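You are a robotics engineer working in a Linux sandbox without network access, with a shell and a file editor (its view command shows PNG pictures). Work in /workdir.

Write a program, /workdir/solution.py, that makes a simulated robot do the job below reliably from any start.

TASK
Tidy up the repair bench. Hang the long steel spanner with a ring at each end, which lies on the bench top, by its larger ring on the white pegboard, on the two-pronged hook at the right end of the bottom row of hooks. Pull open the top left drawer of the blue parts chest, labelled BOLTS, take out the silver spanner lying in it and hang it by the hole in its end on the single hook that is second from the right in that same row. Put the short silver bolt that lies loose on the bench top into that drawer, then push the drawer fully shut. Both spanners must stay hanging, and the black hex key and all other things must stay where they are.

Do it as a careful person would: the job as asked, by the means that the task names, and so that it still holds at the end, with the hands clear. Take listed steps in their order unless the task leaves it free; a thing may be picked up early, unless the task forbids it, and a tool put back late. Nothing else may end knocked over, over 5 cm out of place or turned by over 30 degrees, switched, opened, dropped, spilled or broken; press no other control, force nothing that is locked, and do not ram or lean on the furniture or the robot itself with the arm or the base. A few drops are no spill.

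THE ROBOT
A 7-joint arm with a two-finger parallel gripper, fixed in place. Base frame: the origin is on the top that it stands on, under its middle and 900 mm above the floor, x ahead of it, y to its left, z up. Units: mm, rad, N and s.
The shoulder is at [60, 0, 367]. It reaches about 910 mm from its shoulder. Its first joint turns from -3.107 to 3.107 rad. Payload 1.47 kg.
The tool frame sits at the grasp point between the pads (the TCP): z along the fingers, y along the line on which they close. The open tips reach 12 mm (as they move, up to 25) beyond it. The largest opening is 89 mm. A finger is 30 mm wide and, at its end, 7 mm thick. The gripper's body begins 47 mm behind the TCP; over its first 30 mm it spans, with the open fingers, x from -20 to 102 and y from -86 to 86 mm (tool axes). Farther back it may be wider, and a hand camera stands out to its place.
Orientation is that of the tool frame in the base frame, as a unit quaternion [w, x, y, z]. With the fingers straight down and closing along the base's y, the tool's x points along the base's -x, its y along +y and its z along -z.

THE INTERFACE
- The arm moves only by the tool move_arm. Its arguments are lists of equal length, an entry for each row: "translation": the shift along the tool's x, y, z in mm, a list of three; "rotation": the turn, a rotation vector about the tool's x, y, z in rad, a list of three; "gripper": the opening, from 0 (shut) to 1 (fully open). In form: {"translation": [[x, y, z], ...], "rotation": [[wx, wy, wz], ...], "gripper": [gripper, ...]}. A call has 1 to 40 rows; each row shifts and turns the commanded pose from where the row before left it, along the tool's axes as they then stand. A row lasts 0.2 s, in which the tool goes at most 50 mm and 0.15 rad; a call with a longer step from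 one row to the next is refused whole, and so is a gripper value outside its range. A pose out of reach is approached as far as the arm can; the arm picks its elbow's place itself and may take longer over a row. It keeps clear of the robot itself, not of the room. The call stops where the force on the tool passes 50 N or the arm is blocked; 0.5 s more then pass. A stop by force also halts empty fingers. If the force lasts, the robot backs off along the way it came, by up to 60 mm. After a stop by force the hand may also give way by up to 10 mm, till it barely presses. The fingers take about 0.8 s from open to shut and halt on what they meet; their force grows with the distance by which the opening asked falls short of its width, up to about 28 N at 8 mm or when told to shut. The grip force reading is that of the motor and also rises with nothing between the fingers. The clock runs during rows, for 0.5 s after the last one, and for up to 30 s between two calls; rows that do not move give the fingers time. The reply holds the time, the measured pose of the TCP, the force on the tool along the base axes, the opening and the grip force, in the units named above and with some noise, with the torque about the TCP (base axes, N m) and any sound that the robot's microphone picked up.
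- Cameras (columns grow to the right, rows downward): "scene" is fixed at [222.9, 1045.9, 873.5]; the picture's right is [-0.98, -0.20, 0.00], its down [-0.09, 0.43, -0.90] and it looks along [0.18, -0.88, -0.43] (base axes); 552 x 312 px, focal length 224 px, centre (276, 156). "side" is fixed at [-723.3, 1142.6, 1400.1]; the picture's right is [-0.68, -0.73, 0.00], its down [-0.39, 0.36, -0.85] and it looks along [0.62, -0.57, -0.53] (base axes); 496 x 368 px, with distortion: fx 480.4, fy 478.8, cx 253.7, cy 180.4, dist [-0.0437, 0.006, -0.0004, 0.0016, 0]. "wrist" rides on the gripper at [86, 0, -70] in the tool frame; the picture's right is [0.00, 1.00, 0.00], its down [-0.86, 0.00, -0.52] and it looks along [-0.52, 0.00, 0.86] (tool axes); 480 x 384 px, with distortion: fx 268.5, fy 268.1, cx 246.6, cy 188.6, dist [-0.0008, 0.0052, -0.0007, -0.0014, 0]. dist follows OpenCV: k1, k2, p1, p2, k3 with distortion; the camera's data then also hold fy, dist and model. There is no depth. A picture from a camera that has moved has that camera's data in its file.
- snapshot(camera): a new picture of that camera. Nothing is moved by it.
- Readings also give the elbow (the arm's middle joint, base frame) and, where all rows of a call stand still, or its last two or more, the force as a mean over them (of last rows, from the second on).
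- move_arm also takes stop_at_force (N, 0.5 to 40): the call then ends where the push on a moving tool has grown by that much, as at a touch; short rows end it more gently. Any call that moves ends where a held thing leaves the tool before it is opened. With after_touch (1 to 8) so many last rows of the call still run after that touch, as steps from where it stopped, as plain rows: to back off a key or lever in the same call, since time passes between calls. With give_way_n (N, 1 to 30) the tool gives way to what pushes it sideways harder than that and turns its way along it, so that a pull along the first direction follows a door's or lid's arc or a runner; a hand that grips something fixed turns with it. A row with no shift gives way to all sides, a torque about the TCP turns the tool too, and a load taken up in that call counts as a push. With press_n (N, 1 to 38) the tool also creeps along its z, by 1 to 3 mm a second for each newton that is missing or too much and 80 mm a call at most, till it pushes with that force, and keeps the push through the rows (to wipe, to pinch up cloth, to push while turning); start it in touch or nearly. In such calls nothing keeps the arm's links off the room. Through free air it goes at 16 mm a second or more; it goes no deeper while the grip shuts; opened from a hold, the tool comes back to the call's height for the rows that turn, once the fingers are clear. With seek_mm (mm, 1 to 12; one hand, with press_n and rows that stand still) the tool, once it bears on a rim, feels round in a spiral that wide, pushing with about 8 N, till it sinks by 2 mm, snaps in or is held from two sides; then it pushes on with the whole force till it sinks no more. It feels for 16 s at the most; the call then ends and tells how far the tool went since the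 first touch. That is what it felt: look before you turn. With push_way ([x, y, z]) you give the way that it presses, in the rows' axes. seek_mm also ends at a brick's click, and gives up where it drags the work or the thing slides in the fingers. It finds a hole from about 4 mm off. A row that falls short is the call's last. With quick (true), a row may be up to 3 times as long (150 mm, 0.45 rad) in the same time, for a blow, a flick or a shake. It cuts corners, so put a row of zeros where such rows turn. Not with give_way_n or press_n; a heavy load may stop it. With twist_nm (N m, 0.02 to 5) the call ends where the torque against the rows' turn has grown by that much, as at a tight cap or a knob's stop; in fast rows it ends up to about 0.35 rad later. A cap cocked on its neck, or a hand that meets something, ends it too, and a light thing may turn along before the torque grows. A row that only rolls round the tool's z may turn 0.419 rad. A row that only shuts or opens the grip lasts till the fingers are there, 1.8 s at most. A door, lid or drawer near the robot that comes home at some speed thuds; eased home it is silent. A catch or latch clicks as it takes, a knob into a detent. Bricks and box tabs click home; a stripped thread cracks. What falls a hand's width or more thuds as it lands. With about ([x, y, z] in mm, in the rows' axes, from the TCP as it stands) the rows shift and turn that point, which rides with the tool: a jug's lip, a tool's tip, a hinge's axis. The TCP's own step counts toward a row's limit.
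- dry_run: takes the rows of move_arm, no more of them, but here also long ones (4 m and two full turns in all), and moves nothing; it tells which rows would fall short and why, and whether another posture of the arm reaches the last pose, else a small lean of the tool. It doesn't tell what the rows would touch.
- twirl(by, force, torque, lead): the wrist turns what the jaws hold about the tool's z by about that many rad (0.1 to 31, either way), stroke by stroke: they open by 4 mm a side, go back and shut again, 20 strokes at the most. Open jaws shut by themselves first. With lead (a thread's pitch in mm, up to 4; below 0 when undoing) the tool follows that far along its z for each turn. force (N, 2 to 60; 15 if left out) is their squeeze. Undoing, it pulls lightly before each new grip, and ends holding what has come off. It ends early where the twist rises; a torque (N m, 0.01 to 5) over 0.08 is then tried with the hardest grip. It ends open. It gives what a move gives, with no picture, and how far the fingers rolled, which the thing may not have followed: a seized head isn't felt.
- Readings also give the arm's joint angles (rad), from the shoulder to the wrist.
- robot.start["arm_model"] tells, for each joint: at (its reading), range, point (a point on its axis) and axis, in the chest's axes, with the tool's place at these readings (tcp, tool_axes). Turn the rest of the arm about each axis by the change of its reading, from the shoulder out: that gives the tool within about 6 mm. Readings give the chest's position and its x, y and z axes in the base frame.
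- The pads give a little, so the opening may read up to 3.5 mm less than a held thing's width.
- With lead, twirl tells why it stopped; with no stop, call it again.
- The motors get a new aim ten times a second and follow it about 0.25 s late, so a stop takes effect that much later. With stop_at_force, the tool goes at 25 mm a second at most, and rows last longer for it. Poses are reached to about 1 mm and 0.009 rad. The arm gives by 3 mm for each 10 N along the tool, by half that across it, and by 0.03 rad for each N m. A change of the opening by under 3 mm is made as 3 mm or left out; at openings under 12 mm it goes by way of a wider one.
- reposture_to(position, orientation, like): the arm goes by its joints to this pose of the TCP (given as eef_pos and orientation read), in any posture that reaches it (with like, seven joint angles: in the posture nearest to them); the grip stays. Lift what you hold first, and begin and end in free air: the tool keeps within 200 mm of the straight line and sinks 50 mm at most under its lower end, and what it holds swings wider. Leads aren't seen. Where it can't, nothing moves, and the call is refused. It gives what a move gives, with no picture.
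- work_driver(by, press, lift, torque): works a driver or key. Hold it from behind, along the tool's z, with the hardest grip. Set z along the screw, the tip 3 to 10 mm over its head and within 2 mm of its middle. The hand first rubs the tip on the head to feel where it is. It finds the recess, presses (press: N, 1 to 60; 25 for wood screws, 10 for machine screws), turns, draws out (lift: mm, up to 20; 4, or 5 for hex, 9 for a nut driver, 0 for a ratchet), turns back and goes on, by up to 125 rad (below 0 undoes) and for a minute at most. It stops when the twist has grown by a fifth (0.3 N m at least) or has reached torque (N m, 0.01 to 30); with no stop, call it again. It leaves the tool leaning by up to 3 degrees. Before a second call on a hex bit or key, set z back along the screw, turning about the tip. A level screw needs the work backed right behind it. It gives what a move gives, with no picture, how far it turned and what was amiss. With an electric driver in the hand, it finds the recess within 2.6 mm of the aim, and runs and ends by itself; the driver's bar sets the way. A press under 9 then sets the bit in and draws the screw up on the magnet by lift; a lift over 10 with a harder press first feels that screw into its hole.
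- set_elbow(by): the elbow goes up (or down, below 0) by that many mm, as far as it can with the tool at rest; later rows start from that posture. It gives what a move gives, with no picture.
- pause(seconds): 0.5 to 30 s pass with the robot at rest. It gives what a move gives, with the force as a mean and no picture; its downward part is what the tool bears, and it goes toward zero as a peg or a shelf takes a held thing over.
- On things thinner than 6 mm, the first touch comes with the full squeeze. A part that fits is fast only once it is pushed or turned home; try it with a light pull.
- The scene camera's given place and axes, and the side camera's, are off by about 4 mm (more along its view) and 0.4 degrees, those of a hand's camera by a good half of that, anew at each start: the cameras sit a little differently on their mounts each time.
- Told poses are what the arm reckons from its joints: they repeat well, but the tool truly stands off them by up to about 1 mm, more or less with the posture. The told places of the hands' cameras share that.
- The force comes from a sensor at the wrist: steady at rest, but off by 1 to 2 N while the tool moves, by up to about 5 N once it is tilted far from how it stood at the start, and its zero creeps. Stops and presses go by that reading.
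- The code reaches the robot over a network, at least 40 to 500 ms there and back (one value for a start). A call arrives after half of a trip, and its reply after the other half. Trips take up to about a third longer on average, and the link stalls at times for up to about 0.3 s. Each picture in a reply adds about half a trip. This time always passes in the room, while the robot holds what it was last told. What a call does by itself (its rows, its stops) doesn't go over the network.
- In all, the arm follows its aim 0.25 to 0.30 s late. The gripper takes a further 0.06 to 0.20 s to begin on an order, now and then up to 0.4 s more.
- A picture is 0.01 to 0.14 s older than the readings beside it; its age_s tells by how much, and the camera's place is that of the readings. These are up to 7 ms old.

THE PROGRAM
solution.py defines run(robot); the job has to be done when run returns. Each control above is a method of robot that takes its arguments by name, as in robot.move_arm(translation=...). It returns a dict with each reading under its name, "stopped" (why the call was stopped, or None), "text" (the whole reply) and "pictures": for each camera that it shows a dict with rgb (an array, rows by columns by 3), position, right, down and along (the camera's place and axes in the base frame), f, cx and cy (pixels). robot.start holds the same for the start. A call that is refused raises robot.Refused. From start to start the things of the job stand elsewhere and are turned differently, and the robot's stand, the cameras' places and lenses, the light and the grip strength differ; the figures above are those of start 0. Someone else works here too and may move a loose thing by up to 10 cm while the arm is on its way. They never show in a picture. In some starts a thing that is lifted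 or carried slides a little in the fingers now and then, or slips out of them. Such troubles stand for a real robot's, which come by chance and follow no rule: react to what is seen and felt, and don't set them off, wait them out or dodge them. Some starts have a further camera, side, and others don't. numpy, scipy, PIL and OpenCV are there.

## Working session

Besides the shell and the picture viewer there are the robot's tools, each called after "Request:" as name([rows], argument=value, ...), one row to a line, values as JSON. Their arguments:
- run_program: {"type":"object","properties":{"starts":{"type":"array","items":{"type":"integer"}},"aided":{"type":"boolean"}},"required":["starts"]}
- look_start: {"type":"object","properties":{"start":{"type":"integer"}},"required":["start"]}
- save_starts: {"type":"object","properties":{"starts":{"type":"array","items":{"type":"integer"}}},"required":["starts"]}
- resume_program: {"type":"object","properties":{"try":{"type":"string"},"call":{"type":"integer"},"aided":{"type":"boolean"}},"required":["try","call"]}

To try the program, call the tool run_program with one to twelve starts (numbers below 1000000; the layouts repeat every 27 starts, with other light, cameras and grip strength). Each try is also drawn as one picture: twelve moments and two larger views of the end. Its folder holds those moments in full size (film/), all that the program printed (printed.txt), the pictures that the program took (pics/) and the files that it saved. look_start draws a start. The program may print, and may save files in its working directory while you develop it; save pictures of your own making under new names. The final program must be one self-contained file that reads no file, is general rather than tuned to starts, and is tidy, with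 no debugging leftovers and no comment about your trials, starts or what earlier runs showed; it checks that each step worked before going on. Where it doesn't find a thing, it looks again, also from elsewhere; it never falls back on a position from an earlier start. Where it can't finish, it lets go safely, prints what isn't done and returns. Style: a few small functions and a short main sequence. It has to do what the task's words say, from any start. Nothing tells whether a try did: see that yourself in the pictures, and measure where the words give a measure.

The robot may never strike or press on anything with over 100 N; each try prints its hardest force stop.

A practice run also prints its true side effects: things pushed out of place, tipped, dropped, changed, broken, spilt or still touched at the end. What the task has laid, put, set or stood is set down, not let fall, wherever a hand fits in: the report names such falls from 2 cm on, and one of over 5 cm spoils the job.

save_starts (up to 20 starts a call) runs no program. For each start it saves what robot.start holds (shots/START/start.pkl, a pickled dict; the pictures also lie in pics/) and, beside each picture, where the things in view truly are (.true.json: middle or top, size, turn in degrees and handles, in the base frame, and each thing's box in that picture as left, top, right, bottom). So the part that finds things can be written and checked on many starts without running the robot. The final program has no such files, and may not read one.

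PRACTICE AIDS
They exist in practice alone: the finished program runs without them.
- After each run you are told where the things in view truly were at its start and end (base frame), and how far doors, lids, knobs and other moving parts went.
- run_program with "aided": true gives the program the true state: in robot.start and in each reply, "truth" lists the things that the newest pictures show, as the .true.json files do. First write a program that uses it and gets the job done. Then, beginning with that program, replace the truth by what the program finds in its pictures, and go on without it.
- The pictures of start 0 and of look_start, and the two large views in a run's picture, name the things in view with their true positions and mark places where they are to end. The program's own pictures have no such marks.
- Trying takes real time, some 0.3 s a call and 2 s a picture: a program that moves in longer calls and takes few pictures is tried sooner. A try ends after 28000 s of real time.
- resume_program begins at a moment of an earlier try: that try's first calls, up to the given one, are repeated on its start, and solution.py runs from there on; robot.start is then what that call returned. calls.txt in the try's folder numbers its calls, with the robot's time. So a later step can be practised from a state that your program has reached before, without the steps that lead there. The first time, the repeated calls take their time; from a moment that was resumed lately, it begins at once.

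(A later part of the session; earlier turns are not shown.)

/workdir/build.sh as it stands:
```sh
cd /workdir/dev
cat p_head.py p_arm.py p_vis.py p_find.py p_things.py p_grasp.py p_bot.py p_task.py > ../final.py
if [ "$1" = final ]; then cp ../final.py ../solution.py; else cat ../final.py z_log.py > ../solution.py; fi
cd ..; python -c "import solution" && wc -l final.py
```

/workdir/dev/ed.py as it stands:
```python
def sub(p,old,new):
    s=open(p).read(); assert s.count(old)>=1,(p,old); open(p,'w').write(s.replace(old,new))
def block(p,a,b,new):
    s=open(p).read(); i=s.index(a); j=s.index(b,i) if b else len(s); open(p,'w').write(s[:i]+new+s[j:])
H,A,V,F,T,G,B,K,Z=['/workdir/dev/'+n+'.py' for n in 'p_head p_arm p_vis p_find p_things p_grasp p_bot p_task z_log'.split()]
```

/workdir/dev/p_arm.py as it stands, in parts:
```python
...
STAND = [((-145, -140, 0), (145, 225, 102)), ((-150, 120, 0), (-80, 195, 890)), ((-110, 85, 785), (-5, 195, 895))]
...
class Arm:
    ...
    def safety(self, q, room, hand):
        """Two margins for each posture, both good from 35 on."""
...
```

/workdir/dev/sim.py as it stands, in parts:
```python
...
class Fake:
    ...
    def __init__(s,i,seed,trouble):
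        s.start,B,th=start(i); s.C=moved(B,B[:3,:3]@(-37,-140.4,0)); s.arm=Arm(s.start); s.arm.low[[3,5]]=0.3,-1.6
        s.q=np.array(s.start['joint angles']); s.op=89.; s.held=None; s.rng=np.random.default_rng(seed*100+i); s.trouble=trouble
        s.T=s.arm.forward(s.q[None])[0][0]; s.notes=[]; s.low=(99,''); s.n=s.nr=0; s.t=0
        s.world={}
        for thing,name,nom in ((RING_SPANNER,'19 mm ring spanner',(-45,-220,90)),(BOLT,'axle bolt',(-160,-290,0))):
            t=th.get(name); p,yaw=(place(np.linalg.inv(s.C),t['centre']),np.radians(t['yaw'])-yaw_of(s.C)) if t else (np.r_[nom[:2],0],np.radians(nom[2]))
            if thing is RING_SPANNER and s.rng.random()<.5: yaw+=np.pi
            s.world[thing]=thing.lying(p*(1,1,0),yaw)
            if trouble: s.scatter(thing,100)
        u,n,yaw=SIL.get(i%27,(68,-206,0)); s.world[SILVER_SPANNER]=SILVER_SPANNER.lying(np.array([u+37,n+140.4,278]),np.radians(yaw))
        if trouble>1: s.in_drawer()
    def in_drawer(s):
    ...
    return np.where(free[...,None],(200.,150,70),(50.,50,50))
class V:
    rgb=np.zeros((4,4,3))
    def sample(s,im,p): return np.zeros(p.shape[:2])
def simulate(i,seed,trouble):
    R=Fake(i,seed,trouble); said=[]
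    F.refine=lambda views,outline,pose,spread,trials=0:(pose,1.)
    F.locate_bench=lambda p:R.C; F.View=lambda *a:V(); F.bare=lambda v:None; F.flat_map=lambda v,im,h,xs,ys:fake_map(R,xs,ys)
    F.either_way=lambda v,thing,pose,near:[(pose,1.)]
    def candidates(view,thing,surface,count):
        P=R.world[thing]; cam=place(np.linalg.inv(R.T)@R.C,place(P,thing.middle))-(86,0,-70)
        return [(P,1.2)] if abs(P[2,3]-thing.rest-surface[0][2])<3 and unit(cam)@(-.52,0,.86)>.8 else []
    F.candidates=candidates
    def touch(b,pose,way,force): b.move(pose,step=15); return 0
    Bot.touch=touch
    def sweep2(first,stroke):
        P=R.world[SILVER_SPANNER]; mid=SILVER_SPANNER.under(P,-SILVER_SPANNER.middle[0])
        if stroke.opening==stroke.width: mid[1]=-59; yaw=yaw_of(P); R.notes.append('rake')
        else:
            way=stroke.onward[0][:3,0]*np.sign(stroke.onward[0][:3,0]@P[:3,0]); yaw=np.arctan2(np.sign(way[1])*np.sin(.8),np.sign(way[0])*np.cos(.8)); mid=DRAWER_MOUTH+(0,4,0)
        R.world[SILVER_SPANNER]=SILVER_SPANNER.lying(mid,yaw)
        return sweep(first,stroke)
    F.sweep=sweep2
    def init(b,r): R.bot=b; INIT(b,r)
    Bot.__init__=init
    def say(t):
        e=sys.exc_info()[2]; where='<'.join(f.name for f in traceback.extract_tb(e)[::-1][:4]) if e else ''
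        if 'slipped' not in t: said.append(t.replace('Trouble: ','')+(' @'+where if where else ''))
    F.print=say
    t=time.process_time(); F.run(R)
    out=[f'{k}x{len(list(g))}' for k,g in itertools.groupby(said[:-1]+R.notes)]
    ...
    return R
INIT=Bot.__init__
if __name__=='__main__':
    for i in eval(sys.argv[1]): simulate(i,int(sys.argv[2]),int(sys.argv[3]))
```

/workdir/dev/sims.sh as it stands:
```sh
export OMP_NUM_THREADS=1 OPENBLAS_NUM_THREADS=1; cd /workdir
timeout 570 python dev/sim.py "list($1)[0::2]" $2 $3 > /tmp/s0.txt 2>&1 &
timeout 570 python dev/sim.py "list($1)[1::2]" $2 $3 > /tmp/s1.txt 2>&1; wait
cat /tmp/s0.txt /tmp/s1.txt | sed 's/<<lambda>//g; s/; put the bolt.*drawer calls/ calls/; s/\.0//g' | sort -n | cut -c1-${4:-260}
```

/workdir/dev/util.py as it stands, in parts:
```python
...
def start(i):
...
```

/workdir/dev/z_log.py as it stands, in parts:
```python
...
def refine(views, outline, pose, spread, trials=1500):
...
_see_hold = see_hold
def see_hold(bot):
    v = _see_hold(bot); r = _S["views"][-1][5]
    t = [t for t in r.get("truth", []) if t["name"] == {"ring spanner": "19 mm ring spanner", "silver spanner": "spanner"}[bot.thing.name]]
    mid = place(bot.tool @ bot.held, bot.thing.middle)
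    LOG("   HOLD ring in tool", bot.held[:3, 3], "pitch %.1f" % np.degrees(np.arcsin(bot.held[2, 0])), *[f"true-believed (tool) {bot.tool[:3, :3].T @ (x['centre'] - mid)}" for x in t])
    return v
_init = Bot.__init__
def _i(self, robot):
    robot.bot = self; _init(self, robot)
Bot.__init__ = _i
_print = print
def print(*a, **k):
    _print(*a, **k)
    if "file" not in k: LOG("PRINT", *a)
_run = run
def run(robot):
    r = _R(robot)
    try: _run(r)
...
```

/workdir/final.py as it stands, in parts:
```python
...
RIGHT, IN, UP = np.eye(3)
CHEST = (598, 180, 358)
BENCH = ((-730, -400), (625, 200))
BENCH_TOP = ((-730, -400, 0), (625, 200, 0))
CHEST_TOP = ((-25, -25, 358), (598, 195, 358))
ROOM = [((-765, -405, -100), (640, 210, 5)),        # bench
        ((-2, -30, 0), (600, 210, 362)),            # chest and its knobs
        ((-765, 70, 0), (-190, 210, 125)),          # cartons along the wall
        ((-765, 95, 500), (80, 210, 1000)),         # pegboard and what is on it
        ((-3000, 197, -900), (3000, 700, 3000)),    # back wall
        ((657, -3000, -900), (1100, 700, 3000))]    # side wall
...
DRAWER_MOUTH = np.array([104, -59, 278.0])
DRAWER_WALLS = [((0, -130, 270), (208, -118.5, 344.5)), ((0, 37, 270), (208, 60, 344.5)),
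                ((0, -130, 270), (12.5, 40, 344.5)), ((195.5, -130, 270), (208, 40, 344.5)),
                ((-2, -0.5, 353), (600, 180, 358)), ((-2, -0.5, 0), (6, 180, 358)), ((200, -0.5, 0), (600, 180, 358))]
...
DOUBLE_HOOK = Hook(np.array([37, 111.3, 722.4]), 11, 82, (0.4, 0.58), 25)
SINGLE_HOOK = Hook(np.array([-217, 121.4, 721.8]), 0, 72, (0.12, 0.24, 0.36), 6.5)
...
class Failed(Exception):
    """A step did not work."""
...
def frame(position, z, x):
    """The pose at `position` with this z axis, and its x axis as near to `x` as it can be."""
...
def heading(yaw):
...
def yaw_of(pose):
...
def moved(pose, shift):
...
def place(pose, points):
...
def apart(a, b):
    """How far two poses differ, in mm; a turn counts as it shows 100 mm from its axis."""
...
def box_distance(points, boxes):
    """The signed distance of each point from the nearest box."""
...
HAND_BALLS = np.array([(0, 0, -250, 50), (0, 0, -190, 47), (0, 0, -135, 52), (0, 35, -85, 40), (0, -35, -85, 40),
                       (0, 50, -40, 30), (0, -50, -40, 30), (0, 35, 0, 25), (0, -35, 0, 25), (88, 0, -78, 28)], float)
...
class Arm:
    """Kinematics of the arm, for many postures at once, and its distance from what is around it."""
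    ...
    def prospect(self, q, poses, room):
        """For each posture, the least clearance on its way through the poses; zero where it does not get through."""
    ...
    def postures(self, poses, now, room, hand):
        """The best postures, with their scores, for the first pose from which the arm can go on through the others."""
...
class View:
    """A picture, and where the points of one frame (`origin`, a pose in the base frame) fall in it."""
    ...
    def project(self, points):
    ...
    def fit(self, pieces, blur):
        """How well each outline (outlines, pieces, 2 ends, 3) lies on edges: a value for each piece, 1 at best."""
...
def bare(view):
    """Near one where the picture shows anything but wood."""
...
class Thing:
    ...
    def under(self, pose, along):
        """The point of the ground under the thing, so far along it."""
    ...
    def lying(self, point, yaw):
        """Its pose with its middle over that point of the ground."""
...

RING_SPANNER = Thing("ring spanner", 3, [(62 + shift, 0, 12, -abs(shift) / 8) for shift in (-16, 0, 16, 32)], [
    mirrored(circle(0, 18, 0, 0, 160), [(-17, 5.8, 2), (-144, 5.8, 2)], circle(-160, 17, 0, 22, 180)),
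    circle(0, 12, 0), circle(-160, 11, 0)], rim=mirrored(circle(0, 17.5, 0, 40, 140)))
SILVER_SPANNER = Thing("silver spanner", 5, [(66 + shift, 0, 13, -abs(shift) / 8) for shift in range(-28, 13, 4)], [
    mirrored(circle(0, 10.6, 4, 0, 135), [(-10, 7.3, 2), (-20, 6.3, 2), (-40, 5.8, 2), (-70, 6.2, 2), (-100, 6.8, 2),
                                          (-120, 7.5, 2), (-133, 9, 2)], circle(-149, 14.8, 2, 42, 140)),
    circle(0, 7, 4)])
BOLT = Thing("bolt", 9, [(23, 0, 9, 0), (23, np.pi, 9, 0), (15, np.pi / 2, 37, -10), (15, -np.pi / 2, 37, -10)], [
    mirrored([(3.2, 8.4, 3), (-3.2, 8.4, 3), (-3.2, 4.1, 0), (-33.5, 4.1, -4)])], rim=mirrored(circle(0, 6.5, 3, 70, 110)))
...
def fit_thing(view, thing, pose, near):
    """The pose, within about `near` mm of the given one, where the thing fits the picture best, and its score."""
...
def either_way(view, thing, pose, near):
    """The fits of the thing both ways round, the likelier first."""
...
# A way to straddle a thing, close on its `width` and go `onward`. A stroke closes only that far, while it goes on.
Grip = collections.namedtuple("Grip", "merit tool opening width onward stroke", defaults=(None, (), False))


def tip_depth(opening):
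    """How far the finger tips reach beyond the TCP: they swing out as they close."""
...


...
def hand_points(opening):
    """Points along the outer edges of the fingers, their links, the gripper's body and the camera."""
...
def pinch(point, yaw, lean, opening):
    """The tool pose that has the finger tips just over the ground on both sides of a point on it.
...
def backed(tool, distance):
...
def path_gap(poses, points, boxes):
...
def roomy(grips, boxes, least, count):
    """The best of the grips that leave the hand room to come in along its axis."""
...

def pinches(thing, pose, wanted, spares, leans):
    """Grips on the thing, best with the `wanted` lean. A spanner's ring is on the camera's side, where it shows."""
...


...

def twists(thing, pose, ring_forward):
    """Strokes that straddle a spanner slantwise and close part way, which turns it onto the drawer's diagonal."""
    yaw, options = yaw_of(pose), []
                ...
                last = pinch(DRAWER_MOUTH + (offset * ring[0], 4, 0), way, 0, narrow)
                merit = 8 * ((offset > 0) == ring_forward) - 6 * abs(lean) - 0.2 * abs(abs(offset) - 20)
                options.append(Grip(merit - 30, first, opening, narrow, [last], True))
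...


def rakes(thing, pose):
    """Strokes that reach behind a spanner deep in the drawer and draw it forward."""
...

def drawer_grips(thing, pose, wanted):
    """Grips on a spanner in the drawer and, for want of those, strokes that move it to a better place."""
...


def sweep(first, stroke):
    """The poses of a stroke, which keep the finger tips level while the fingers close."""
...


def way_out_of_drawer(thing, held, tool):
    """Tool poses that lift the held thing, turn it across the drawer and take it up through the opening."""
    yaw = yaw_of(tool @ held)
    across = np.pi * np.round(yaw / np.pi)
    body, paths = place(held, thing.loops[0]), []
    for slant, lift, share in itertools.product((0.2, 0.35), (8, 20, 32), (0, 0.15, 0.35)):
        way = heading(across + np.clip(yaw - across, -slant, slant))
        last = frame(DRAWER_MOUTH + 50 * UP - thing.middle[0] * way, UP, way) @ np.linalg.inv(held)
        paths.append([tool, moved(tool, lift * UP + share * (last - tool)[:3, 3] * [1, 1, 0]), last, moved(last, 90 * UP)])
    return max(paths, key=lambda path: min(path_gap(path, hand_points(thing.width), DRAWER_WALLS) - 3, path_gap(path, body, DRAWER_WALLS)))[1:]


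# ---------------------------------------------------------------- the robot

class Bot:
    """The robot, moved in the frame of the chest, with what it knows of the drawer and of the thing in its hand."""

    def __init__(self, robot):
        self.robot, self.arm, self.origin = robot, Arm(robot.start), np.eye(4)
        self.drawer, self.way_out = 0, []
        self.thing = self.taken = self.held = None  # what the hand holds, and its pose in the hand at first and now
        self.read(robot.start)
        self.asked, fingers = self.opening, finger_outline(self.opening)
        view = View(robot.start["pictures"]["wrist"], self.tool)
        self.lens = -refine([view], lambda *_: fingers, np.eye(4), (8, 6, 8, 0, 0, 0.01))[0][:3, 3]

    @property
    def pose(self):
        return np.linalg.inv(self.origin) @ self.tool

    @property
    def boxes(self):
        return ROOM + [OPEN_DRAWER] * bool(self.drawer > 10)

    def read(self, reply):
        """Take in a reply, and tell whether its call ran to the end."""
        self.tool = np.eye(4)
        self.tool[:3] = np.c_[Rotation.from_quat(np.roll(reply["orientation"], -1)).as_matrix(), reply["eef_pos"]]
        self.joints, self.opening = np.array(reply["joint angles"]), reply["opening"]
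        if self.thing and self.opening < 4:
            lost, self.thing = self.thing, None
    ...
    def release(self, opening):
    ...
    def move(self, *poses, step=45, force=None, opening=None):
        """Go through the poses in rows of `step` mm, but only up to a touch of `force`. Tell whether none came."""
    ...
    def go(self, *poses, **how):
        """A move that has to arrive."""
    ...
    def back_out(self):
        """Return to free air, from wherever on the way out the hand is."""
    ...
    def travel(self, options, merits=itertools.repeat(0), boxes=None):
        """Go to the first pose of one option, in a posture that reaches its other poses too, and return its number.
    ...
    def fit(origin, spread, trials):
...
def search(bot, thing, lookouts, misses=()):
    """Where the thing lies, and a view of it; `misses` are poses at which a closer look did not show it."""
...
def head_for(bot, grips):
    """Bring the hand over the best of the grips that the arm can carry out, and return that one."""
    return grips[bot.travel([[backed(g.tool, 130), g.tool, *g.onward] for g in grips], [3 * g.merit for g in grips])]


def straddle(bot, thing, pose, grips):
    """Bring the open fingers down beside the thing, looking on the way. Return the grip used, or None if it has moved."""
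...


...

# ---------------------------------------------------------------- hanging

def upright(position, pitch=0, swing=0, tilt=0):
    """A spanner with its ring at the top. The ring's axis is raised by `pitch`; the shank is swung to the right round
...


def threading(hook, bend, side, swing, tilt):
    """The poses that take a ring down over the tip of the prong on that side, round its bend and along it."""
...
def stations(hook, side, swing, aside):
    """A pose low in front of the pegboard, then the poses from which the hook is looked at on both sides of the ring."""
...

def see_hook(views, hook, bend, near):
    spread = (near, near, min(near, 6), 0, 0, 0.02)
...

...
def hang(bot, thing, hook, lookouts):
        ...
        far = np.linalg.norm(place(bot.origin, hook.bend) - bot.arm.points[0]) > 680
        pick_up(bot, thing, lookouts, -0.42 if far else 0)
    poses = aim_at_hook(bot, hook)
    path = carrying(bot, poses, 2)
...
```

```bash
cd /workdir && mkdir -p dev/bak013 && cp dev/p_*.py dev/sim.py dev/z_log.py dev/bak013/ && cat > /tmp/e.py <<'E'
exec(open('/workdir/dev/ed.py').read())
sub(H,'''BENCH_TOP = ((-730, -400, 0), (625, 200, 0))
CHEST_TOP = ((-25, -25, 358), (598, 195, 358))
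''','''BENCH_TOP = ((-730, -480, 0), (625, 200, 0))  # where things may lie, also standing out over the edge
CHEST_TOP = ((-25, -85, 358), (598, 195, 358))
''')
sub(T,'''[(62 + shift, 0, 12, -abs(shift) / 8) for shift in (-16, 0, 16, 32)]''','''[(80 + shift, 0, 12, -abs(shift) / 8) for shift in range(-42, 43, 14)]''')
sub(T,'''[(66 + shift, 0, 13, -abs(shift) / 8) for shift in range(-28, 13, 4)]''','''[(76 + shift, 0, 13, -abs(shift) / 8) for shift in range(-36, 37, 6)]''')
sub(T,'''def candidates(''','''def clutter(view, thing, pose):
    """A function that tells for which share of some points the view shows neither bare wood nor the thing."""
    outline = [np.int32(view.project(place(pose, thing.loops[0])))]
    wood = cv2.polylines(cv2.fillPoly(1 - bare(view), outline, 1), outline, True, 1, 5)
    return lambda ground, xs, ys: 1 - view.sample(wood, place(ground, np.dstack(np.meshgrid(xs, ys, [0])))).mean()


def candidates(''')
block(G,'def pinches(','def twists(','''def pinches(thing, pose, spares, leans):
    """Grips on the thing. A spanner's ring is on the camera's side, where it shows."""
    return [Grip(merit + 0.2 * spare - 20 * abs(lean),
                 pinch(thing.under(pose, along), yaw_of(pose) + turn, lean, width + spare), width + spare, width)
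            for (along, turn, width, merit), spare, lean in itertools.product(thing.holds, spares, np.radians(leans))]


def open_grips(thing, pose, cluttered, origin, boxes):
    """Grips on a thing that lies in the open, clear of the furniture, the robot's stand and what lies beside it."""
    grips = []
    for grip in pinches(thing, pose, (20, 10), range(-36, 37, 18)):
        ground = place(grip.tool, (0, 0, tip_depth(grip.opening))) * (1, 1, 0) + thing.under(pose, 0) * UP
        beside = cluttered(frame(ground, UP, grip.tool[:3, 0]), np.arange(-18, 19, 2),
                           np.outer((1, -1), np.arange(-6, 12) + grip.opening / 2))
        if path_gap([origin @ backed(grip.tool, 100), origin @ grip.tool], hand_points(grip.opening), STAND) > 2:
            grips.append(grip._replace(merit=grip.merit - 200 * beside))
    return roomy(grips, boxes, 3, 40)


''')
sub(G,'def twists(thing, pose, ring_forward):','def twists(thing, pose):')
sub(G,'merit = 8 * ((offset > 0) == ring_forward) - 6 * abs(lean)','merit = 8 * (offset > 0) - 6 * abs(lean)')
block(G,'def drawer_grips(','def sweep(','''def drawer_grips(thing, pose):
    """Grips on a spanner in the drawer and, for want of those, strokes that move it to a better place."""
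    strokes = twists(thing, pose) + rakes(thing, pose)
    return (roomy(pinches(thing, pose, [13], range(-24, 25, 4)), DRAWER_WALLS, 4.5, 4)
            + (roomy(strokes, DRAWER_WALLS, 4.5, 6) or roomy(strokes, DRAWER_WALLS, 2, 6)))


''')
block(G,'def way_out_of_drawer(',None,'''def way_out_of_drawer(thing, held, tool):
    """Tool poses that lift the held thing and turn it across the drawer, under the opening."""
    yaw = yaw_of(tool @ held)
    across = np.pi * np.round(yaw / np.pi)
    body, paths = place(held, thing.loops[0]), []
    for slant, lift, share in itertools.product((0.2, 0.35), (8, 20, 32), (0, 0.15, 0.35)):
        way = heading(across + np.clip(yaw - across, -slant, slant))
        last = frame(DRAWER_MOUTH + 50 * UP - thing.middle[0] * way, UP, way) @ np.linalg.inv(held)
        paths.append([tool, moved(tool, lift * UP + share * (last - tool)[:3, 3] * [1, 1, 0]), last, moved(last, 45 * UP)])
    return max(paths, key=lambda path: min(path_gap(path, hand_points(thing.width), DRAWER_WALLS) - 3,
                                           path_gap(path, body, DRAWER_WALLS)))[:-1]


def hovering(thing, pose, edge, inward, height):
    """Poses that take a spanner low over a top, till it is just over a point of the front edge, with its ring end outside.

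    It goes at that `height`, and is turned and lowered so far `inward` that it cannot fall over the edge.
    """
    rest = frame(np.add(edge, (0, -OVERHANG, thing.rest)), UP, -IN)
    turned = moved(rest, (0, inward, height))
    lifted = moved(pose, UP * (turned - pose)[2, 3])
    return [lifted, moved(lifted, place(turned, thing.middle) - place(lifted, thing.middle)), turned,
            moved(rest, (0, inward, 7)), moved(rest, 7 * UP)]


def free_edge(thing, pose, cluttered, origin):
    """Where and how (see `hovering`) a spanner is best brought to an edge: that of the bench, or over the drawer."""
    if pose[2, 3] > DRAWER_MOUTH[2]:
        return (np.clip(np.linalg.inv(origin)[0, 3], 80, 150), 0, CHEST[2]), 10, 10

    def cost(way):
        path, body = hovering(thing, pose, *way), thing.loops[0]
        gap = min(path_gap(path, body, ROOM[1:3]), path_gap(origin @ path, body, STAND))
        beside = cluttered(moved(np.eye(4), way[0]), np.arange(-36, 37, 3), np.arange(15, 200, 3))
        return abs(way[0][0] - place(pose, thing.middle)[0]) + way[2] + 4000 * beside + 20 * max(0, 25 - gap)

    return min(itertools.product([(x, BENCH[0][1], 0) for x in range(-210, 211, 15)], [70], (35, 140)), key=cost)


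def way_to_edge(thing, held, tool, edge):
    """The tool poses that take the held spanner to that edge."""
    path = way_out_of_drawer(thing, held, tool) if in_drawer(tool @ held) else [tool]
    return path[1:] + list(hovering(thing, path[-1] @ held, *edge) @ np.linalg.inv(held))


def deep_grips(thing, pose, wanted):
    """Grips with the middle of the pads on a spanner's end that stands out over an edge, best with the `wanted` lean."""
    point, way = place(pose, (-DEEP_HOLD, 0, 0)), pose[:3, 0]
    return [Grip(-60 * abs(lean - wanted), backed(frame(point, -UP * np.cos(lean) - way * np.sin(lean), way), 7),
                 thing.width + 14, thing.width) for lean in sorted(np.radians(range(-36, 1, 12)), key=lambda a: abs(a - wanted))]
''')
sub(G,'''def tip_depth(''','''# A spanner that lies flat can only be nipped with the finger tips. To be held firmly, it is laid with its ring so far
# out over an edge, and taken again so far from its ring.
OVERHANG, DEEP_HOLD = 61, 38


def tip_depth(''')
sub(G,'''defaults=(None, (), False))


# A spanner''','''defaults=(None, (), False))

# A spanner''')
block(K,'def straddle(','# ---------------------------------------------------------------- hanging','''def straddle(bot, thing, pose, grip):
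    """Bring the open fingers down beside the thing, looking on the way. Tell whether they got there."""
    offset = np.linalg.inv(pose) @ grip.tool
    seen, score = either_way(bot.view(), thing, pose, 6)[0]
    if score < 0.5 or seen[:3, 0] @ pose[:3, 0] < 0:
        return False
    bot.way_out = [backed(seen @ offset, 130)]
    bot.grip(grip.opening)
    bot.go(backed(seen @ offset, 110), backed(seen @ offset, 35), step=15, force=8)
    if not grip.stroke:
        seen, score = fit_thing(bot.view(), thing, seen, 4)
    tool = seen @ offset
    return score > 0.35 and bot.touch(tool, tool[:3, 2], 4) > -4 and bot.move(moved(bot.pose, 0.9 * UP))


def close_on(bot, thing, grip, held):
    bot.grip(0)
    if abs(bot.opening - grip.width) > 4.5:
        bot.grip(grip.opening)
        raise Failed(f"the fingers missed the {thing.name}")
    bot.thing, bot.held, bot.taken = thing, held, held


def plan_grips(bot, thing, pose, view):
    """The ways to take the thing, and the edge to which they lead if it is a spanner."""
    cluttered, boxes = clutter(view, thing, pose), bot.boxes[1:] if pose[2, 3] < CHEST[2] else ROOM[2:]
    grips = drawer_grips(thing, pose) if in_drawer(pose) else open_grips(thing, pose, cluttered, bot.origin, boxes)
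    if thing is BOLT:
        return grips, None
    edge = free_edge(thing, pose, cluttered, bot.origin)
    return [grip._replace(onward=grip.onward or way_to_edge(thing, np.linalg.inv(grip.tool) @ pose, grip.tool, edge))
            for grip in grips], edge


def pick_up(bot, thing, lookouts):
    """Find the thing and take it by its sides; a spanner is brought to an edge. A bolt in the drawer is left there."""
    misses = []
    for _ in range(8):
        pose, view = search(bot, thing, lookouts, [pose for pose, _ in misses])
        if in_drawer(pose) and thing is BOLT:
            return
        grips, edge = plan_grips(bot, thing, pose, view)
        grips = [grip._replace(merit=grip.merit - sum(max(0, 30 - apart(grip.tool, tool)) for _, tool in misses)) for grip in grips]
        grip = head_for(bot, grips)
        if not straddle(bot, thing, pose, grip):
            misses.append((pose, grip.tool))
        elif grip.stroke:
            bot.move(*sweep(bot.pose, grip), force=10, opening=grip.width)
            bot.way_out = [backed(bot.pose, 130)]
            bot.grip(bot.opening + 5)
        else:
            close_on(bot, thing, grip, np.linalg.inv(grip.tool) @ pose)
            if edge:
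                path, bot.way_out = way_to_edge(thing, bot.held, bot.pose, edge), []
                bot.go(*path, step=25)
            return
        bot.back_out()
    raise Failed(f"the {thing.name} could not be taken")


def let_down(bot, tool):
    """Lower what the hand holds till it rests, at about that tool pose, and let it go."""
    bot.way_out = [backed(tool, 130)]
    if bot.touch(tool, tool[:3, 2], 4) < -30:
        raise Failed(f"the {bot.thing.name} met something on its way down")
    bot.release(bot.opening + 12)


def take_deeply(bot, thing, lean):
    """Lay the spanner down at the edge that it is over, and take the end that stands out with the whole pads."""
    pose = moved(bot.pose @ bot.held, -7 * UP)
    let_down(bot, moved(bot.pose, -7 * UP))
    grip = head_for(bot, deep_grips(thing, pose, lean))
    seen, score = fit_thing(bot.view(), thing, pose, 5)
    if score < 0.35:
        raise Failed(f"the {thing.name} does not show at the edge")
    tool = seen @ np.linalg.inv(pose) @ grip.tool
    bot.way_out = [backed(tool, 130)]
    bot.go(backed(tool, 45), step=15, opening=grip.opening)
    bot.move(tool, step=3, force=4)
    close_on(bot, thing, grip, np.linalg.inv(bot.pose) @ seen)


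def set_down(bot, spots, boxes):
    """Lay what the hand holds at one of the spots (a point and a yaw)."""
    grips = [Grip(0, bot.thing.lying(*spot) @ np.linalg.inv(bot.held), round(bot.opening) + 12) for spot in spots]
    let_down(bot, head_for(bot, roomy(grips, boxes, 3, 12)).tool)
    bot.back_out()


''')
sub(K,'''    return grips[bot.travel(''','''    grips = sorted(grips, key=lambda grip: -grip.merit)
    return grips[bot.travel(''')
sub(G,'''for lean in sorted(np.radians(range(-36, 1, 12)), key=lambda a: abs(a - wanted))]''','''for lean in np.radians(range(-36, 1, 12))]''')
sub(K,'''        pick_up(bot, thing, lookouts, -0.42 if far else 0)
''','''        pick_up(bot, thing, lookouts)
        take_deeply(bot, thing, LEAN[int(far)])
''')
sub(K,'''def upright(''','''LEAN = [-0.42, -0.42]


def upright(''')
block(K,'def see_hold(','def see_hook(','''def see_hold(bot):
    """See how the spanner sits in the fingers, in which it may have slid or tipped; return that view."""
    picture, fits = bot.picture(), []
    along = bot.taken[0, 3] * RIGHT
    pieces, between_pads = bot.thing.pieces + along, bot.taken @ moved(np.eye(4), -along)
    for sunk, tipped, doubt in ((1, 0.05, 0), (12, 0.15, 0.05), (12, 0.9, 0.17)):
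        pose, score = refine([View(picture, bot.tool)], lambda *_: pieces[pieces[:, 0, 0] > 16], between_pads,
                             (10, 1.5, sunk, 0.04, tipped, 0.04))
        fits.append((score - doubt, pose @ moved(np.eye(4), along)))
    score, held = max(fits, key=lambda fit: fit[0])
    if score < 0.35:
        raise Failed(f"the {bot.thing.name} does not show in the fingers as it should")
    bot.held = held
    return View(picture, bot.origin)


''')
S='/workdir/dev/sim.py'
sub(S,"F.bare=lambda v:None;","F.clutter=lambda v,thing,pose:fake_clutter(R,thing);")
sub(S,"class V:",'''def fake_clutter(R,thing):
    def f(ground,xs,ys):
        P=place(ground,np.dstack(np.meshgrid(xs,ys,[0]))); bad=(box_distance(place(R.C,P),STAND)<3)|(box_distance(P,[((-240,-130,-1),(-150,-60,1)),((50,-340,-1),(250,-290,1))])<0)
        for t,Q in R.world.items():
            if t is not thing and Q[2,3]<20: bad|=np.linalg.norm(P-place(Q,t.middle),axis=-1)<15
        return bad.mean()
    return f
class V:''')
sub(S,"if __name__=='__main__':","if __name__=='__main__':\n    import os\n    if 'LEAN' in os.environ: F.LEAN[:]=eval(os.environ['LEAN'])")
sub(S,"if thing is RING_SPANNER and s.rng.random()<.5: yaw+=np.pi","if thing is RING_SPANNER and trouble and s.rng.random()<.5: yaw+=np.pi")
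E
python /tmp/e.py && sh build.sh && time sh dev/sims.sh '[0,1,2,3,4,9,13,20]' 0 0
```

```text
1226 final.py
0 0 base [419, -230] Not done: hang the silver spanner calls 88 rep 19 t 187 cpu 311 clr (13, 'box stand ball 8', 'follow<travel<look_at<search') the arm found no way @travel<aim_at_hook<hangx9
1 0 base [-331, -281] OK calls 119 rep 21 t 257 cpu 27 clr (18, 'box 1 ball 13', 'move<touch<straddle<pick_up')
2 0 base [-532, -181] OK calls 118 rep 18 t 249 cpu 20 clr (11, 'box 3 ball 14', 'move<go<pick_up<hang')
3 0 base [419, -231] OK calls 125 rep 34 t 266 cpu 35 clr (14, 'box 1 ball 12', 'move<touch<straddle<pick_up')
4 0 base [-331, -280] OK calls 118 rep 18 t 249 cpu 23 clr (12, 'box 3 ball 17', 'move<go<pick_up<hang')
9 0 base [-331, -281] OK calls 133 rep 28 t 284 cpu 30 clr (12, 'box 3 ball 17', 'move<go<pick_up<hang') rakex1
13 0 base [419, -230] OK calls 130 rep 26 t 282 cpu 24 clr (15, 'box 1 ball 8', 'move<touch<let_down<take_deeply')
20 0 base [419, -231] OK calls 121 rep 31 t 261 cpu 25 clr (18, 'box 1 ball 12', 'grip<close_on<pick_up<hang')
real	6m21.647s
user	8m12.270s
sys	0m3.093s
```

```bash
cd /workdir && cat > dev/t_lean.py <<'E'
import sys,time; sys.path.insert(0,'/workdir'); sys.path.insert(0,'/workdir/dev')
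from final import *
from util import start
for i in eval(sys.argv[1]):
    st,B,th=start(i); C=moved(B,B[:3,:3]@(-37,-140.4,0)); arm=Arm(st); q=np.array(st['joint angles']); room=(np.linalg.inv(C),ROOM)
    for thing,hook in ((RING_SPANNER,DOUBLE_HOOK),(SILVER_SPANNER,SINGLE_HOOK)):
        side=np.sign(room[0][0,3]-hook.bend[0]); line=[]
        for lean in eval(sys.argv[2]):
            l=np.radians(lean); tool=backed(frame(np.array([-DEEP_HOLD,0,0.]),-UP*np.cos(l)-RIGHT*np.sin(l),RIGHT),7); out=[]
            for swing in (0,.5,.95,1.3,-.5):
                best='.'
                for k,tilt in enumerate(hook.tilts):
                    poses=C@np.array(stations(hook,side,swing,0)[1:]+threading(hook,hook.bend,side,swing,tilt))@tool
                    r=arm.postures(poses,q,room,HAND_BALLS)
                    if r:
                        best='%d:%d'%(k,max(arm.prospect(np.array([x[1] for x in r]),poses,room))); break
                out.append(best)
            line.append(f'{lean}: '+' '.join(out))
        print(i,room[0][:2,3].round(),thing.name[:4],' | '.join(line),flush=True)
E
export OMP_NUM_THREADS=1 OPENBLAS_NUM_THREADS=1; (timeout 560 python dev/t_lean.py '[0,3,1]' '[0,-12,-24,-36,-45]' > /tmp/a.txt &  timeout 560 python dev/t_lean.py '[2,4,9]' '[0,-12,-24,-36,-45]' > /tmp/b.txt; wait); cat /tmp/a.txt /tmp/b.txt
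```

```text
0 [ 419. -230.] ring 0: 0:50 0:50 0:39 0:26 0:48 | -12: 0:33 0:44 0:33 0:37 0:49 | -24: 0:41 0:36 0:41 0:34 0:33 | -36: 0:28 0:28 0:17 . 0:28 | -45: 0:15 0:11 . . 0:15
0 [ 419. -230.] silv 0: . . . . . | -12: . . 2:25 . . | -24: . 1:36 1:30 . . | -36: . 0:37 0:34 . . | -45: 2:23 0:23 0:23 . .
3 [ 419. -231.] ring 0: 0:42 0:50 0:39 0:26 0:50 | -12: 0:48 0:41 0:49 0:47 0:49 | -24: 0:41 0:41 0:41 0:35 0:41 | -36: 0:28 0:26 . . 0:28 | -45: 0:15 . . . 0:15
3 [ 419. -231.] silv 0: . . . . . | -12: . . 2:22 . . | -24: . 1:37 1:30 . . | -36: 2:33 0:36 0:34 . . | -45: 1:23 0:23 0:23 . .
1 [-331. -281.] ring 0: 0:50 0:50 0:27 . 0:50 | -12: 0:49 0:49 0:28 . 0:49 | -24: 0:41 0:41 0:11 . 0:41 | -36: 0:28 0:28 . . 0:28 | -45: 0:15 0:15 . . 0:15
1 [-331. -281.] silv 0: . . . . 0:19 | -12: . . . . 0:31 | -24: . . . . 0:27 | -36: . . . . 0:37 | -45: . . . . 0:19
2 [-532. -181.] ring 0: . 0:31 0:27 . . | -12: 1:49 0:49 0:36 . . | -24: 0:41 0:41 0:40 . . | -36: 0:28 0:28 0:28 . . | -45: 0:15 0:15 0:15 . .
2 [-532. -181.] silv 0: 0:27 0:21 1:12 . 0:21 | -12: 0:51 0:42 0:19 . 0:42 | -24: 0:50 0:37 . . 0:50 | -36: 0:37 0:36 . . 0:37 | -45: 0:23 0:23 . . 0:23
4 [-331. -280.] ring 0: 0:43 0:50 0:27 . 0:50 | -12: 0:47 0:49 0:36 . 0:47 | -24: 0:41 0:41 0:24 . 0:41 | -36: 0:28 0:28 . . 0:28 | -45: 0:15 0:15 . . 0:15
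4 [-331. -280.] silv 0: . . . . 0:20 | -12: . . . . 0:37 | -24: . . . . 0:49 | -36: . . . . 0:37 | -45: . . . . 0:23
9 [-331. -281.] ring 0: 0:46 0:44 0:27 . 0:35 | -12: 0:43 0:49 0:36 . 0:49 | -24: 0:41 0:41 0:40 . 0:41 | -36: 0:28 0:28 0:28 . 0:28 | -45: 0:15 0:15 0:15 . 0:15
9 [-331. -281.] silv 0: 0:25 . . . 0:21 | -12: . . . . 0:42 | -24: . . . . 0:50 | -36: . . . . 0:33 | -45: . . . . 0:20
```

```bash
cd /workdir && cat dev/simdbg.py; cat > /tmp/d.py <<'E'
import sys; sys.path.insert(0,'/workdir/dev')
import sim; from sim import *
P0=Arm.postures; R0=Arm.route; log=[False]
def postures(s,*a):
    r=P0(s,*a)
    if log[0]: print('P',len(r),end=' ')
    return r
def route(s,a,b,room,hand):
    r=R0(s,a,b,room,hand)
    if log[0]: print('\nroute',a,b,s.safety(np.array([a,b]),room,hand).round(),r and len(r))
    return r
Arm.postures=postures; Arm.route=route
A0=F.aim_at_hook
def aim(bot,hook):
    log[0]=hook is SINGLE_HOOK
    try: return A0(bot,hook)
    except Failed: raise SystemExit
    finally: log[0]=False
F.aim_at_hook=aim
simulate(0,0,0)
E
OMP_NUM_THREADS=1 timeout 500 python /tmp/d.py
```

```text
import sys; sys.path.insert(0,'/workdir/dev')
from sim import *
r0=Arm.route
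def route(s,a,b,room,hand):
    t=time.process_time(); p=r0(s,a,b,room,hand)
    if p is None: print('   no route',sys._getframe(2).f_code.co_name,a,b,s.safety(np.array([a,b]),room,hand).round().tolist())
    return p
Arm.route=route
f0=Bot.follow
def follow(s,path,last):
    r=f0(s,path,last)
    if not r: print('   follow failed',sys._getframe(2).f_code.co_name,len(path),s.joints,path[-1])
    return r
Bot.follow=follow
for i in eval(sys.argv[1]): simulate(i,int(sys.argv[2]),int(sys.argv[3]))
P 0 P 0 P 0 P 0 P 0 P 0 P 0 P 0 P 0 P 0 P 0 P 0 P 0 P 0 P 0 P 0 P 0 P 0 P 0 P 0 P 0 P 0 P 3 P 0 
route [ 1.14  1.27 -2.47  1.82  0.8   2.48  2.77] [ 1.83  0.76 -1.65  1.6   0.35  1.13  0.07] [[ 29.  32.]
 [ 52. 139.]] None

route [ 1.14  1.27 -2.47  1.82  0.8   2.48  2.77] [ 1.84  0.74 -1.63  1.61  0.32  1.12  0.08] [[ 29.  32.]
 [ 53. 143.]] None

route [ 1.14  1.27 -2.47  1.82  0.8   2.48  2.77] [ 1.84  0.7  -1.61  1.61  0.27  1.11  0.11] [[ 29.  32.]
 [ 55. 149.]] None
P 0 P 0 P 0 P 0 P 0 P 0 P 0 P 0 P 0 P 0 P 0 P 0 P 0 P 0 P 0 P 0 P 0 P 0 P 0 P 0 P 0 P 0 P 3 P 0 
route [ 1.14  1.27 -2.47  1.82  0.8   2.48  2.77] [ 1.84  0.75 -1.64  1.61  0.33  1.12  0.08] [[ 29.  32.]
 [ 53. 142.]] None

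route [ 1.14  1.27 -2.47  1.82  0.8   2.48  2.77] [ 1.82  0.86 -1.71  1.6   0.48  1.17 -0.01] [[ 29.  32.]
 [ 48. 122.]] None

route [ 1.14  1.27 -2.47  1.82  0.8   2.48  2.77] [ 1.84  0.68 -1.59  1.61  0.24  1.1   0.14] [[ 29.  32.]
 [ 57. 154.]] None
P 0 P 0 P 0 P 0 P 0 P 0 P 0 P 0 P 0 P 0 P 0 P 0 P 0 P 0 P 0 P 0 P 0 P 0 P 0 P 0 P 0 P 0 P 3 P 0 
route [ 1.14  1.27 -2.47  1.82  0.8   2.48  2.77] [ 1.84  0.74 -1.63  1.61  0.32  1.12  0.08] [[ 29.  32.]
 [ 53. 143.]] None

route [ 1.14  1.27 -2.47  1.82  0.8   2.48  2.77] [ 1.84  0.69 -1.6   1.61  0.26  1.11  0.12] [[ 29.  32.]
 [ 56. 151.]] None

route [ 1.14  1.27 -2.47  1.82  0.8   2.48  2.77] [ 1.84  0.64 -1.56  1.61  0.19  1.1   0.16] [[ 29.  32.]
 [ 60. 159.]] None
P 0 P 0 P 0 P 0 P 0 P 0 P 0 P 0 P 0 P 0 P 0 P 0 P 0 P 0 P 0 P 0 P 0 P 0 P 0 P 0 P 0 P 0 P 3 P 0 
route [ 1.14  1.27 -2.47  1.82  0.8   2.48  2.77] [ 1.83  0.79 -1.67  1.6   0.39  1.14  0.04] [[ 29.  32.]
 [ 50. 134.]] None

route [ 1.14  1.27 -2.47  1.82  0.8   2.48  2.77] [ 1.83  0.8  -1.67  1.6   0.4   1.14  0.04] [[ 29.  32.]
 [ 50. 133.]] None

route [ 1.14  1.27 -2.47  1.82  0.8   2.48  2.77] [ 1.83  0.82 -1.68  1.6   0.43  1.15  0.02] [[ 29.  32.]
 [ 49. 129.]] None
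```

```bash
cd /workdir && cat > /tmp/e.py <<'E'
exec(open('/workdir/dev/ed.py').read())
block(G,'def deep_grips(',None,'''def deep_grip(pose, lean):
    """The tool poses that bring the middle of the pads down to the end of a spanner that stands out over an edge."""
    way = pose[:3, 0]
    tool = backed(frame(place(pose, (-DEEP_HOLD, 0, 0)), -UP * np.cos(lean) - way * np.sin(lean), way), 7)
    return [moved(tool, 100 * UP), backed(tool, 35), tool]
''')
block(K,'def take_deeply(','def set_down(','''def take_deeply(bot, thing, wanted):
    """Lay the spanner down at the edge that it is over, and take the end that stands out with the whole pads."""
    pose, leans = moved(bot.pose @ bot.held, -7 * UP), wanted + np.array([0, 0.1, -0.1, 0.2, 0.4])
    let_down(bot, moved(bot.pose, -7 * UP), 80)
    lean = leans[bot.travel([deep_grip(pose, lean) for lean in leans], -300 * np.abs(leans - wanted))]
    pose, score = fit_thing(bot.view(), thing, pose, 5)
    if score < 0.35:
        raise Failed(f"the {thing.name} does not show at the edge")
    above, near, tool = deep_grip(pose, lean)
    bot.way_out = [above]
    bot.go(above, near, step=15, opening=thing.width + 14)
    bot.move(tool, step=3, force=4)
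    close_on(bot, thing, thing.width, np.linalg.inv(bot.pose) @ pose)


''')
block(K,'def close_on(','def plan_grips(','''def close_on(bot, thing, width, held):
    opening = bot.asked
    bot.grip(0)
    if abs(bot.opening - width) > 4.5:
        bot.grip(opening)
        raise Failed(f"the fingers missed the {thing.name}")
    bot.thing, bot.held, bot.taken = thing, held, held


''')
sub(K,'close_on(bot, thing, grip, np','close_on(bot, thing, grip.width, np')
sub(K,'''def let_down(bot, tool):''','''def let_down(bot, tool, retreat):''')
sub(K,'''    bot.way_out = [backed(tool, 130)]
    if bot.touch(tool, tool[:3, 2], 4) < -30:''','''    bot.way_out = [backed(tool, retreat)]
    if bot.touch(tool, tool[:3, 2], 4) < -30:''')
sub(K,'12)).tool)','12)).tool, 130)')
sub(K,'LEAN = [-0.42, -0.42]','LEAN = [-0.42, -0.62]')
E
python /tmp/e.py && sh build.sh && time sh dev/sims.sh '[0,1,2,3,4,9,13,20,5,6,7,8,10,11]' 0 0
```

```text
1227 final.py
0 0 base [419, -230] OK calls 128 rep 25 t 270 cpu 73 clr (20, 'box 3 ball 15', 'move<go<take_deeply<hang') the arm found no way @travel<aim_at_hook<hangx2
1 0 base [-331, -281] OK calls 120 rep 22 t 254 cpu 31 clr (18, 'box 1 ball 13', 'move<touch<straddle<pick_up')
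2 0 base [-532, -181] OK calls 130 rep 24 t 268 cpu 26 clr (10, 'box 3 ball 14', 'move<go<pick_up<hang')
3 0 base [419, -231] OK calls 131 rep 37 t 275 cpu 30 clr (14, 'box 1 ball 12', 'move<touch<straddle<pick_up')
4 0 base [-331, -280] OK calls 127 rep 21 t 266 cpu 31 clr (12, 'box 3 ball 17', 'move<go<pick_up<hang') the arm found no way @travel<head_for<pick_up<stow_boltx1
5 0 base [419, -230] OK calls 121 rep 25 t 259 cpu 43 clr (20, 'box 3 ball 14', 'move<go<take_deeply<hang')
6 0 base [419, -230] OK calls 128 rep 31 t 273 cpu 43 clr (18, 'box 3 ball 14', 'move<go<take_deeply<hang')
7 0 base [419, -230] OK calls 126 rep 30 t 269 cpu 44 clr (20, 'box 3 ball 15', 'move<go<take_deeply<hang')
8 0 base [419, -230] OK calls 122 rep 24 t 262 cpu 44 clr (20, 'box 3 ball 15', 'move<go<take_deeply<hang')
9 0 base [-331, -281] OK calls 132 rep 28 t 278 cpu 36 clr (8, 'box 3 ball 14', 'move<go<pick_up<hang') rakex1
10 0 base [419, -231] OK calls 128 rep 30 t 273 cpu 30 clr (17, 'box 1 ball 12', 'grip<close_on<pick_up<hang')
11 0 base [-331, -281] OK calls 127 rep 28 t 272 cpu 23 clr (20, 'box 3 ball 17', 'move<go<pick_up<hang')
13 0 base [419, -230] OK calls 132 rep 33 t 279 cpu 34 clr (19, 'box 3 ball 15', 'move<follow<travel<take_deeply')
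20 0 base [419, -231] OK calls 118 rep 34 t 245 cpu 26 clr (18, 'box 1 ball 12', 'grip<close_on<pick_up<hang')
real	4m44.076s
user	8m30.753s
sys	0m3.383s
```

```bash
cd /workdir && export OMP_NUM_THREADS=1 OPENBLAS_NUM_THREADS=1; (timeout 500 python dev/simdbg.py '[0]' 0 0 > /tmp/a.txt 2>&1 & timeout 500 python dev/simdbg.py '[4]' 0 0 > /tmp/b.txt 2>&1; wait); cut -c1-220 /tmp/a.txt | head -30; cut -c1-220 /tmp/b.txt | head -30
```

```text
   no route head_for [ 1.37 -0.76 -0.33  2.32 -0.56  1.67  1.9 ] [ 1.78  1.31 -2.39  2.17  0.78  2.08  2.55] [[72.0, 206.0], [40.0, 88.0]]
   no route head_for [ 1.37 -0.76 -0.33  2.32 -0.56  1.67  1.9 ] [-1.41 -1.36  0.75  2.17  0.81  2.12  2.61] [[72.0, 206.0], [36.0, 80.0]]
   no route head_for [ 1.37 -0.76 -0.33  2.32 -0.56  1.67  1.9 ] [-1.51 -1.45  0.72  2.16  0.85  2.22  2.53] [[72.0, 206.0], [36.0, 56.0]]
   no route head_for [ 1.37 -0.76 -0.33  2.32 -0.56  1.67  1.9 ] [ 1.74  1.35 -2.39  2.16  0.81  2.12  2.53] [[72.0, 206.0], [40.0, 79.0]]
   no route head_for [ 1.37 -0.76 -0.33  2.32 -0.56  1.67  1.9 ] [-1.35 -1.29  0.76  2.16  0.78  2.07  2.58] [[72.0, 206.0], [36.0, 93.0]]
   no route aim_at_hook [ 1.31  1.11 -2.32  1.9   0.72  2.43  2.92] [ 1.93  0.6  -1.48  1.71 -0.2   0.94  0.92] [[21.0, 94.0], [61.0, 171.0]]
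   no route aim_at_hook [ 1.31  1.11 -2.32  1.9   0.72  2.43  2.92] [ 1.92  0.57 -1.46  1.71 -0.24  0.95  0.95] [[21.0, 94.0], [63.0, 174.0]]
   no route aim_at_hook [ 1.31  1.11 -2.32  1.9   0.72  2.43  2.92] [ 1.91  0.54 -1.43  1.71 -0.28  0.95  0.97] [[21.0, 94.0], [67.0, 178.0]]
   no route aim_at_hook [ 1.31  1.11 -2.32  1.9   0.72  2.43  2.92] [ 1.78  0.35 -1.18  1.69 -0.56  1.03  1.14] [[21.0, 94.0], [73.0, 200.0]]
   no route aim_at_hook [ 1.31  1.11 -2.32  1.9   0.72  2.43  2.92] [ 1.78  0.35 -1.17  1.69 -0.56  1.03  1.14] [[21.0, 94.0], [73.0, 200.0]]
   no route aim_at_hook [ 1.31  1.11 -2.32  1.9   0.72  2.43  2.92] [ 1.8   0.36 -1.2   1.69 -0.54  1.03  1.13] [[21.0, 94.0], [73.0, 199.0]]
   no route aim_at_hook [ 1.31  1.11 -2.32  1.9   0.72  2.43  2.92] [ 2.14  0.35 -1.63  1.87 -0.34  0.79  0.53] [[21.0, 94.0], [68.0, 202.0]]
   no route aim_at_hook [ 1.31  1.11 -2.32  1.9   0.72  2.43  2.92] [ 2.14  0.21 -1.56  1.86 -0.54  0.85  0.66] [[21.0, 94.0], [68.0, 212.0]]
   no route aim_at_hook [ 1.31  1.11 -2.32  1.9   0.72  2.43  2.92] [ 1.87  0.44 -1.33  1.7  -0.42  0.99  1.06] [[21.0, 94.0], [73.0, 190.0]]
   no route aim_at_hook [ 1.31  1.11 -2.32  1.9   0.72  2.43  2.92] [ 1.93  0.6  -1.48  1.71 -0.2   0.94  0.92] [[21.0, 94.0], [60.0, 170.0]]
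   no route aim_at_hook [ 1.31  1.11 -2.32  1.9   0.72  2.43  2.92] [ 1.83  0.39 -1.25  1.7  -0.5   1.01  1.11] [[21.0, 94.0], [73.0, 196.0]]
   no route aim_at_hook [ 1.31  1.11 -2.32  1.9   0.72  2.43  2.92] [ 1.8   0.36 -1.2   1.69 -0.54  1.03  1.13] [[21.0, 94.0], [73.0, 199.0]]
   no route aim_at_hook [ 1.31  1.11 -2.32  1.9   0.72  2.43  2.92] [ 1.77  0.34 -1.16  1.69 -0.57  1.04  1.15] [[21.0, 94.0], [73.0, 200.0]]
   no route aim_at_hook [ 1.31  1.11 -2.32  1.9   0.72  2.43  2.92] [ 1.77  0.34 -1.16  1.69 -0.57  1.04  1.15] [[21.0, 94.0], [73.0, 200.0]]
   no route aim_at_hook [ 1.31  1.11 -2.32  1.9   0.72  2.43  2.92] [ 2.14  0.31 -1.62  1.87 -0.39  0.8   0.56] [[21.0, 94.0], [68.0, 205.0]]
   no route aim_at_hook [ 1.31  1.11 -2.32  1.9   0.72  2.43  2.92] [ 2.14  0.33 -1.62  1.87 -0.37  0.8   0.55] [[21.0, 94.0], [68.0, 204.0]]
   no route aim_at_hook [ 1.31  1.11 -2.32  1.9   0.72  2.43  2.92] [ 1.92  0.58 -1.47  1.71 -0.22  0.94  0.93] [[21.0, 94.0], [62.0, 172.0]]
   no route aim_at_hook [ 1.31  1.11 -2.32  1.9   0.72  2.43  2.92] [ 1.92  0.57 -1.46  1.71 -0.24  0.95  0.95] [[21.0, 94.0], [63.0, 174.0]]
   no route aim_at_hook [ 1.31  1.11 -2.32  1.9   0.72  2.43  2.92] [ 1.8   0.36 -1.2   1.69 -0.54  1.03  1.13] [[21.0, 94.0], [73.0, 199.0]]
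   no route aim_at_hook [ 1.31  1.11 -2.32  1.9   0.72  2.43  2.92] [ 1.69  0.29 -1.05  1.68 -0.63  1.07  1.18] [[21.0, 94.0], [73.0, 204.0]]
   no route aim_at_hook [ 1.31  1.11 -2.32  1.9   0.72  2.43  2.92] [ 1.6   0.26 -0.93  1.68 -0.69  1.09  1.21] [[21.0, 94.0], [73.0, 206.0]]
0 0 base [419.0, -230.0] OK calls 128 rep 25 t 270 cpu 75 clr (20, 'box 3 ball 15', 'move<go<take_deeply<hang') the arm found no way @travel<aim_at_hook<hang<<lambda>x2
4 0 base [-331.0, -280.0] OK calls 127 rep 21 t 266 cpu 34 clr (12, 'box 3 ball 17', 'move<go<pick_up<hang') the arm found no way @travel<head_for<pick_up<stow_boltx1
```

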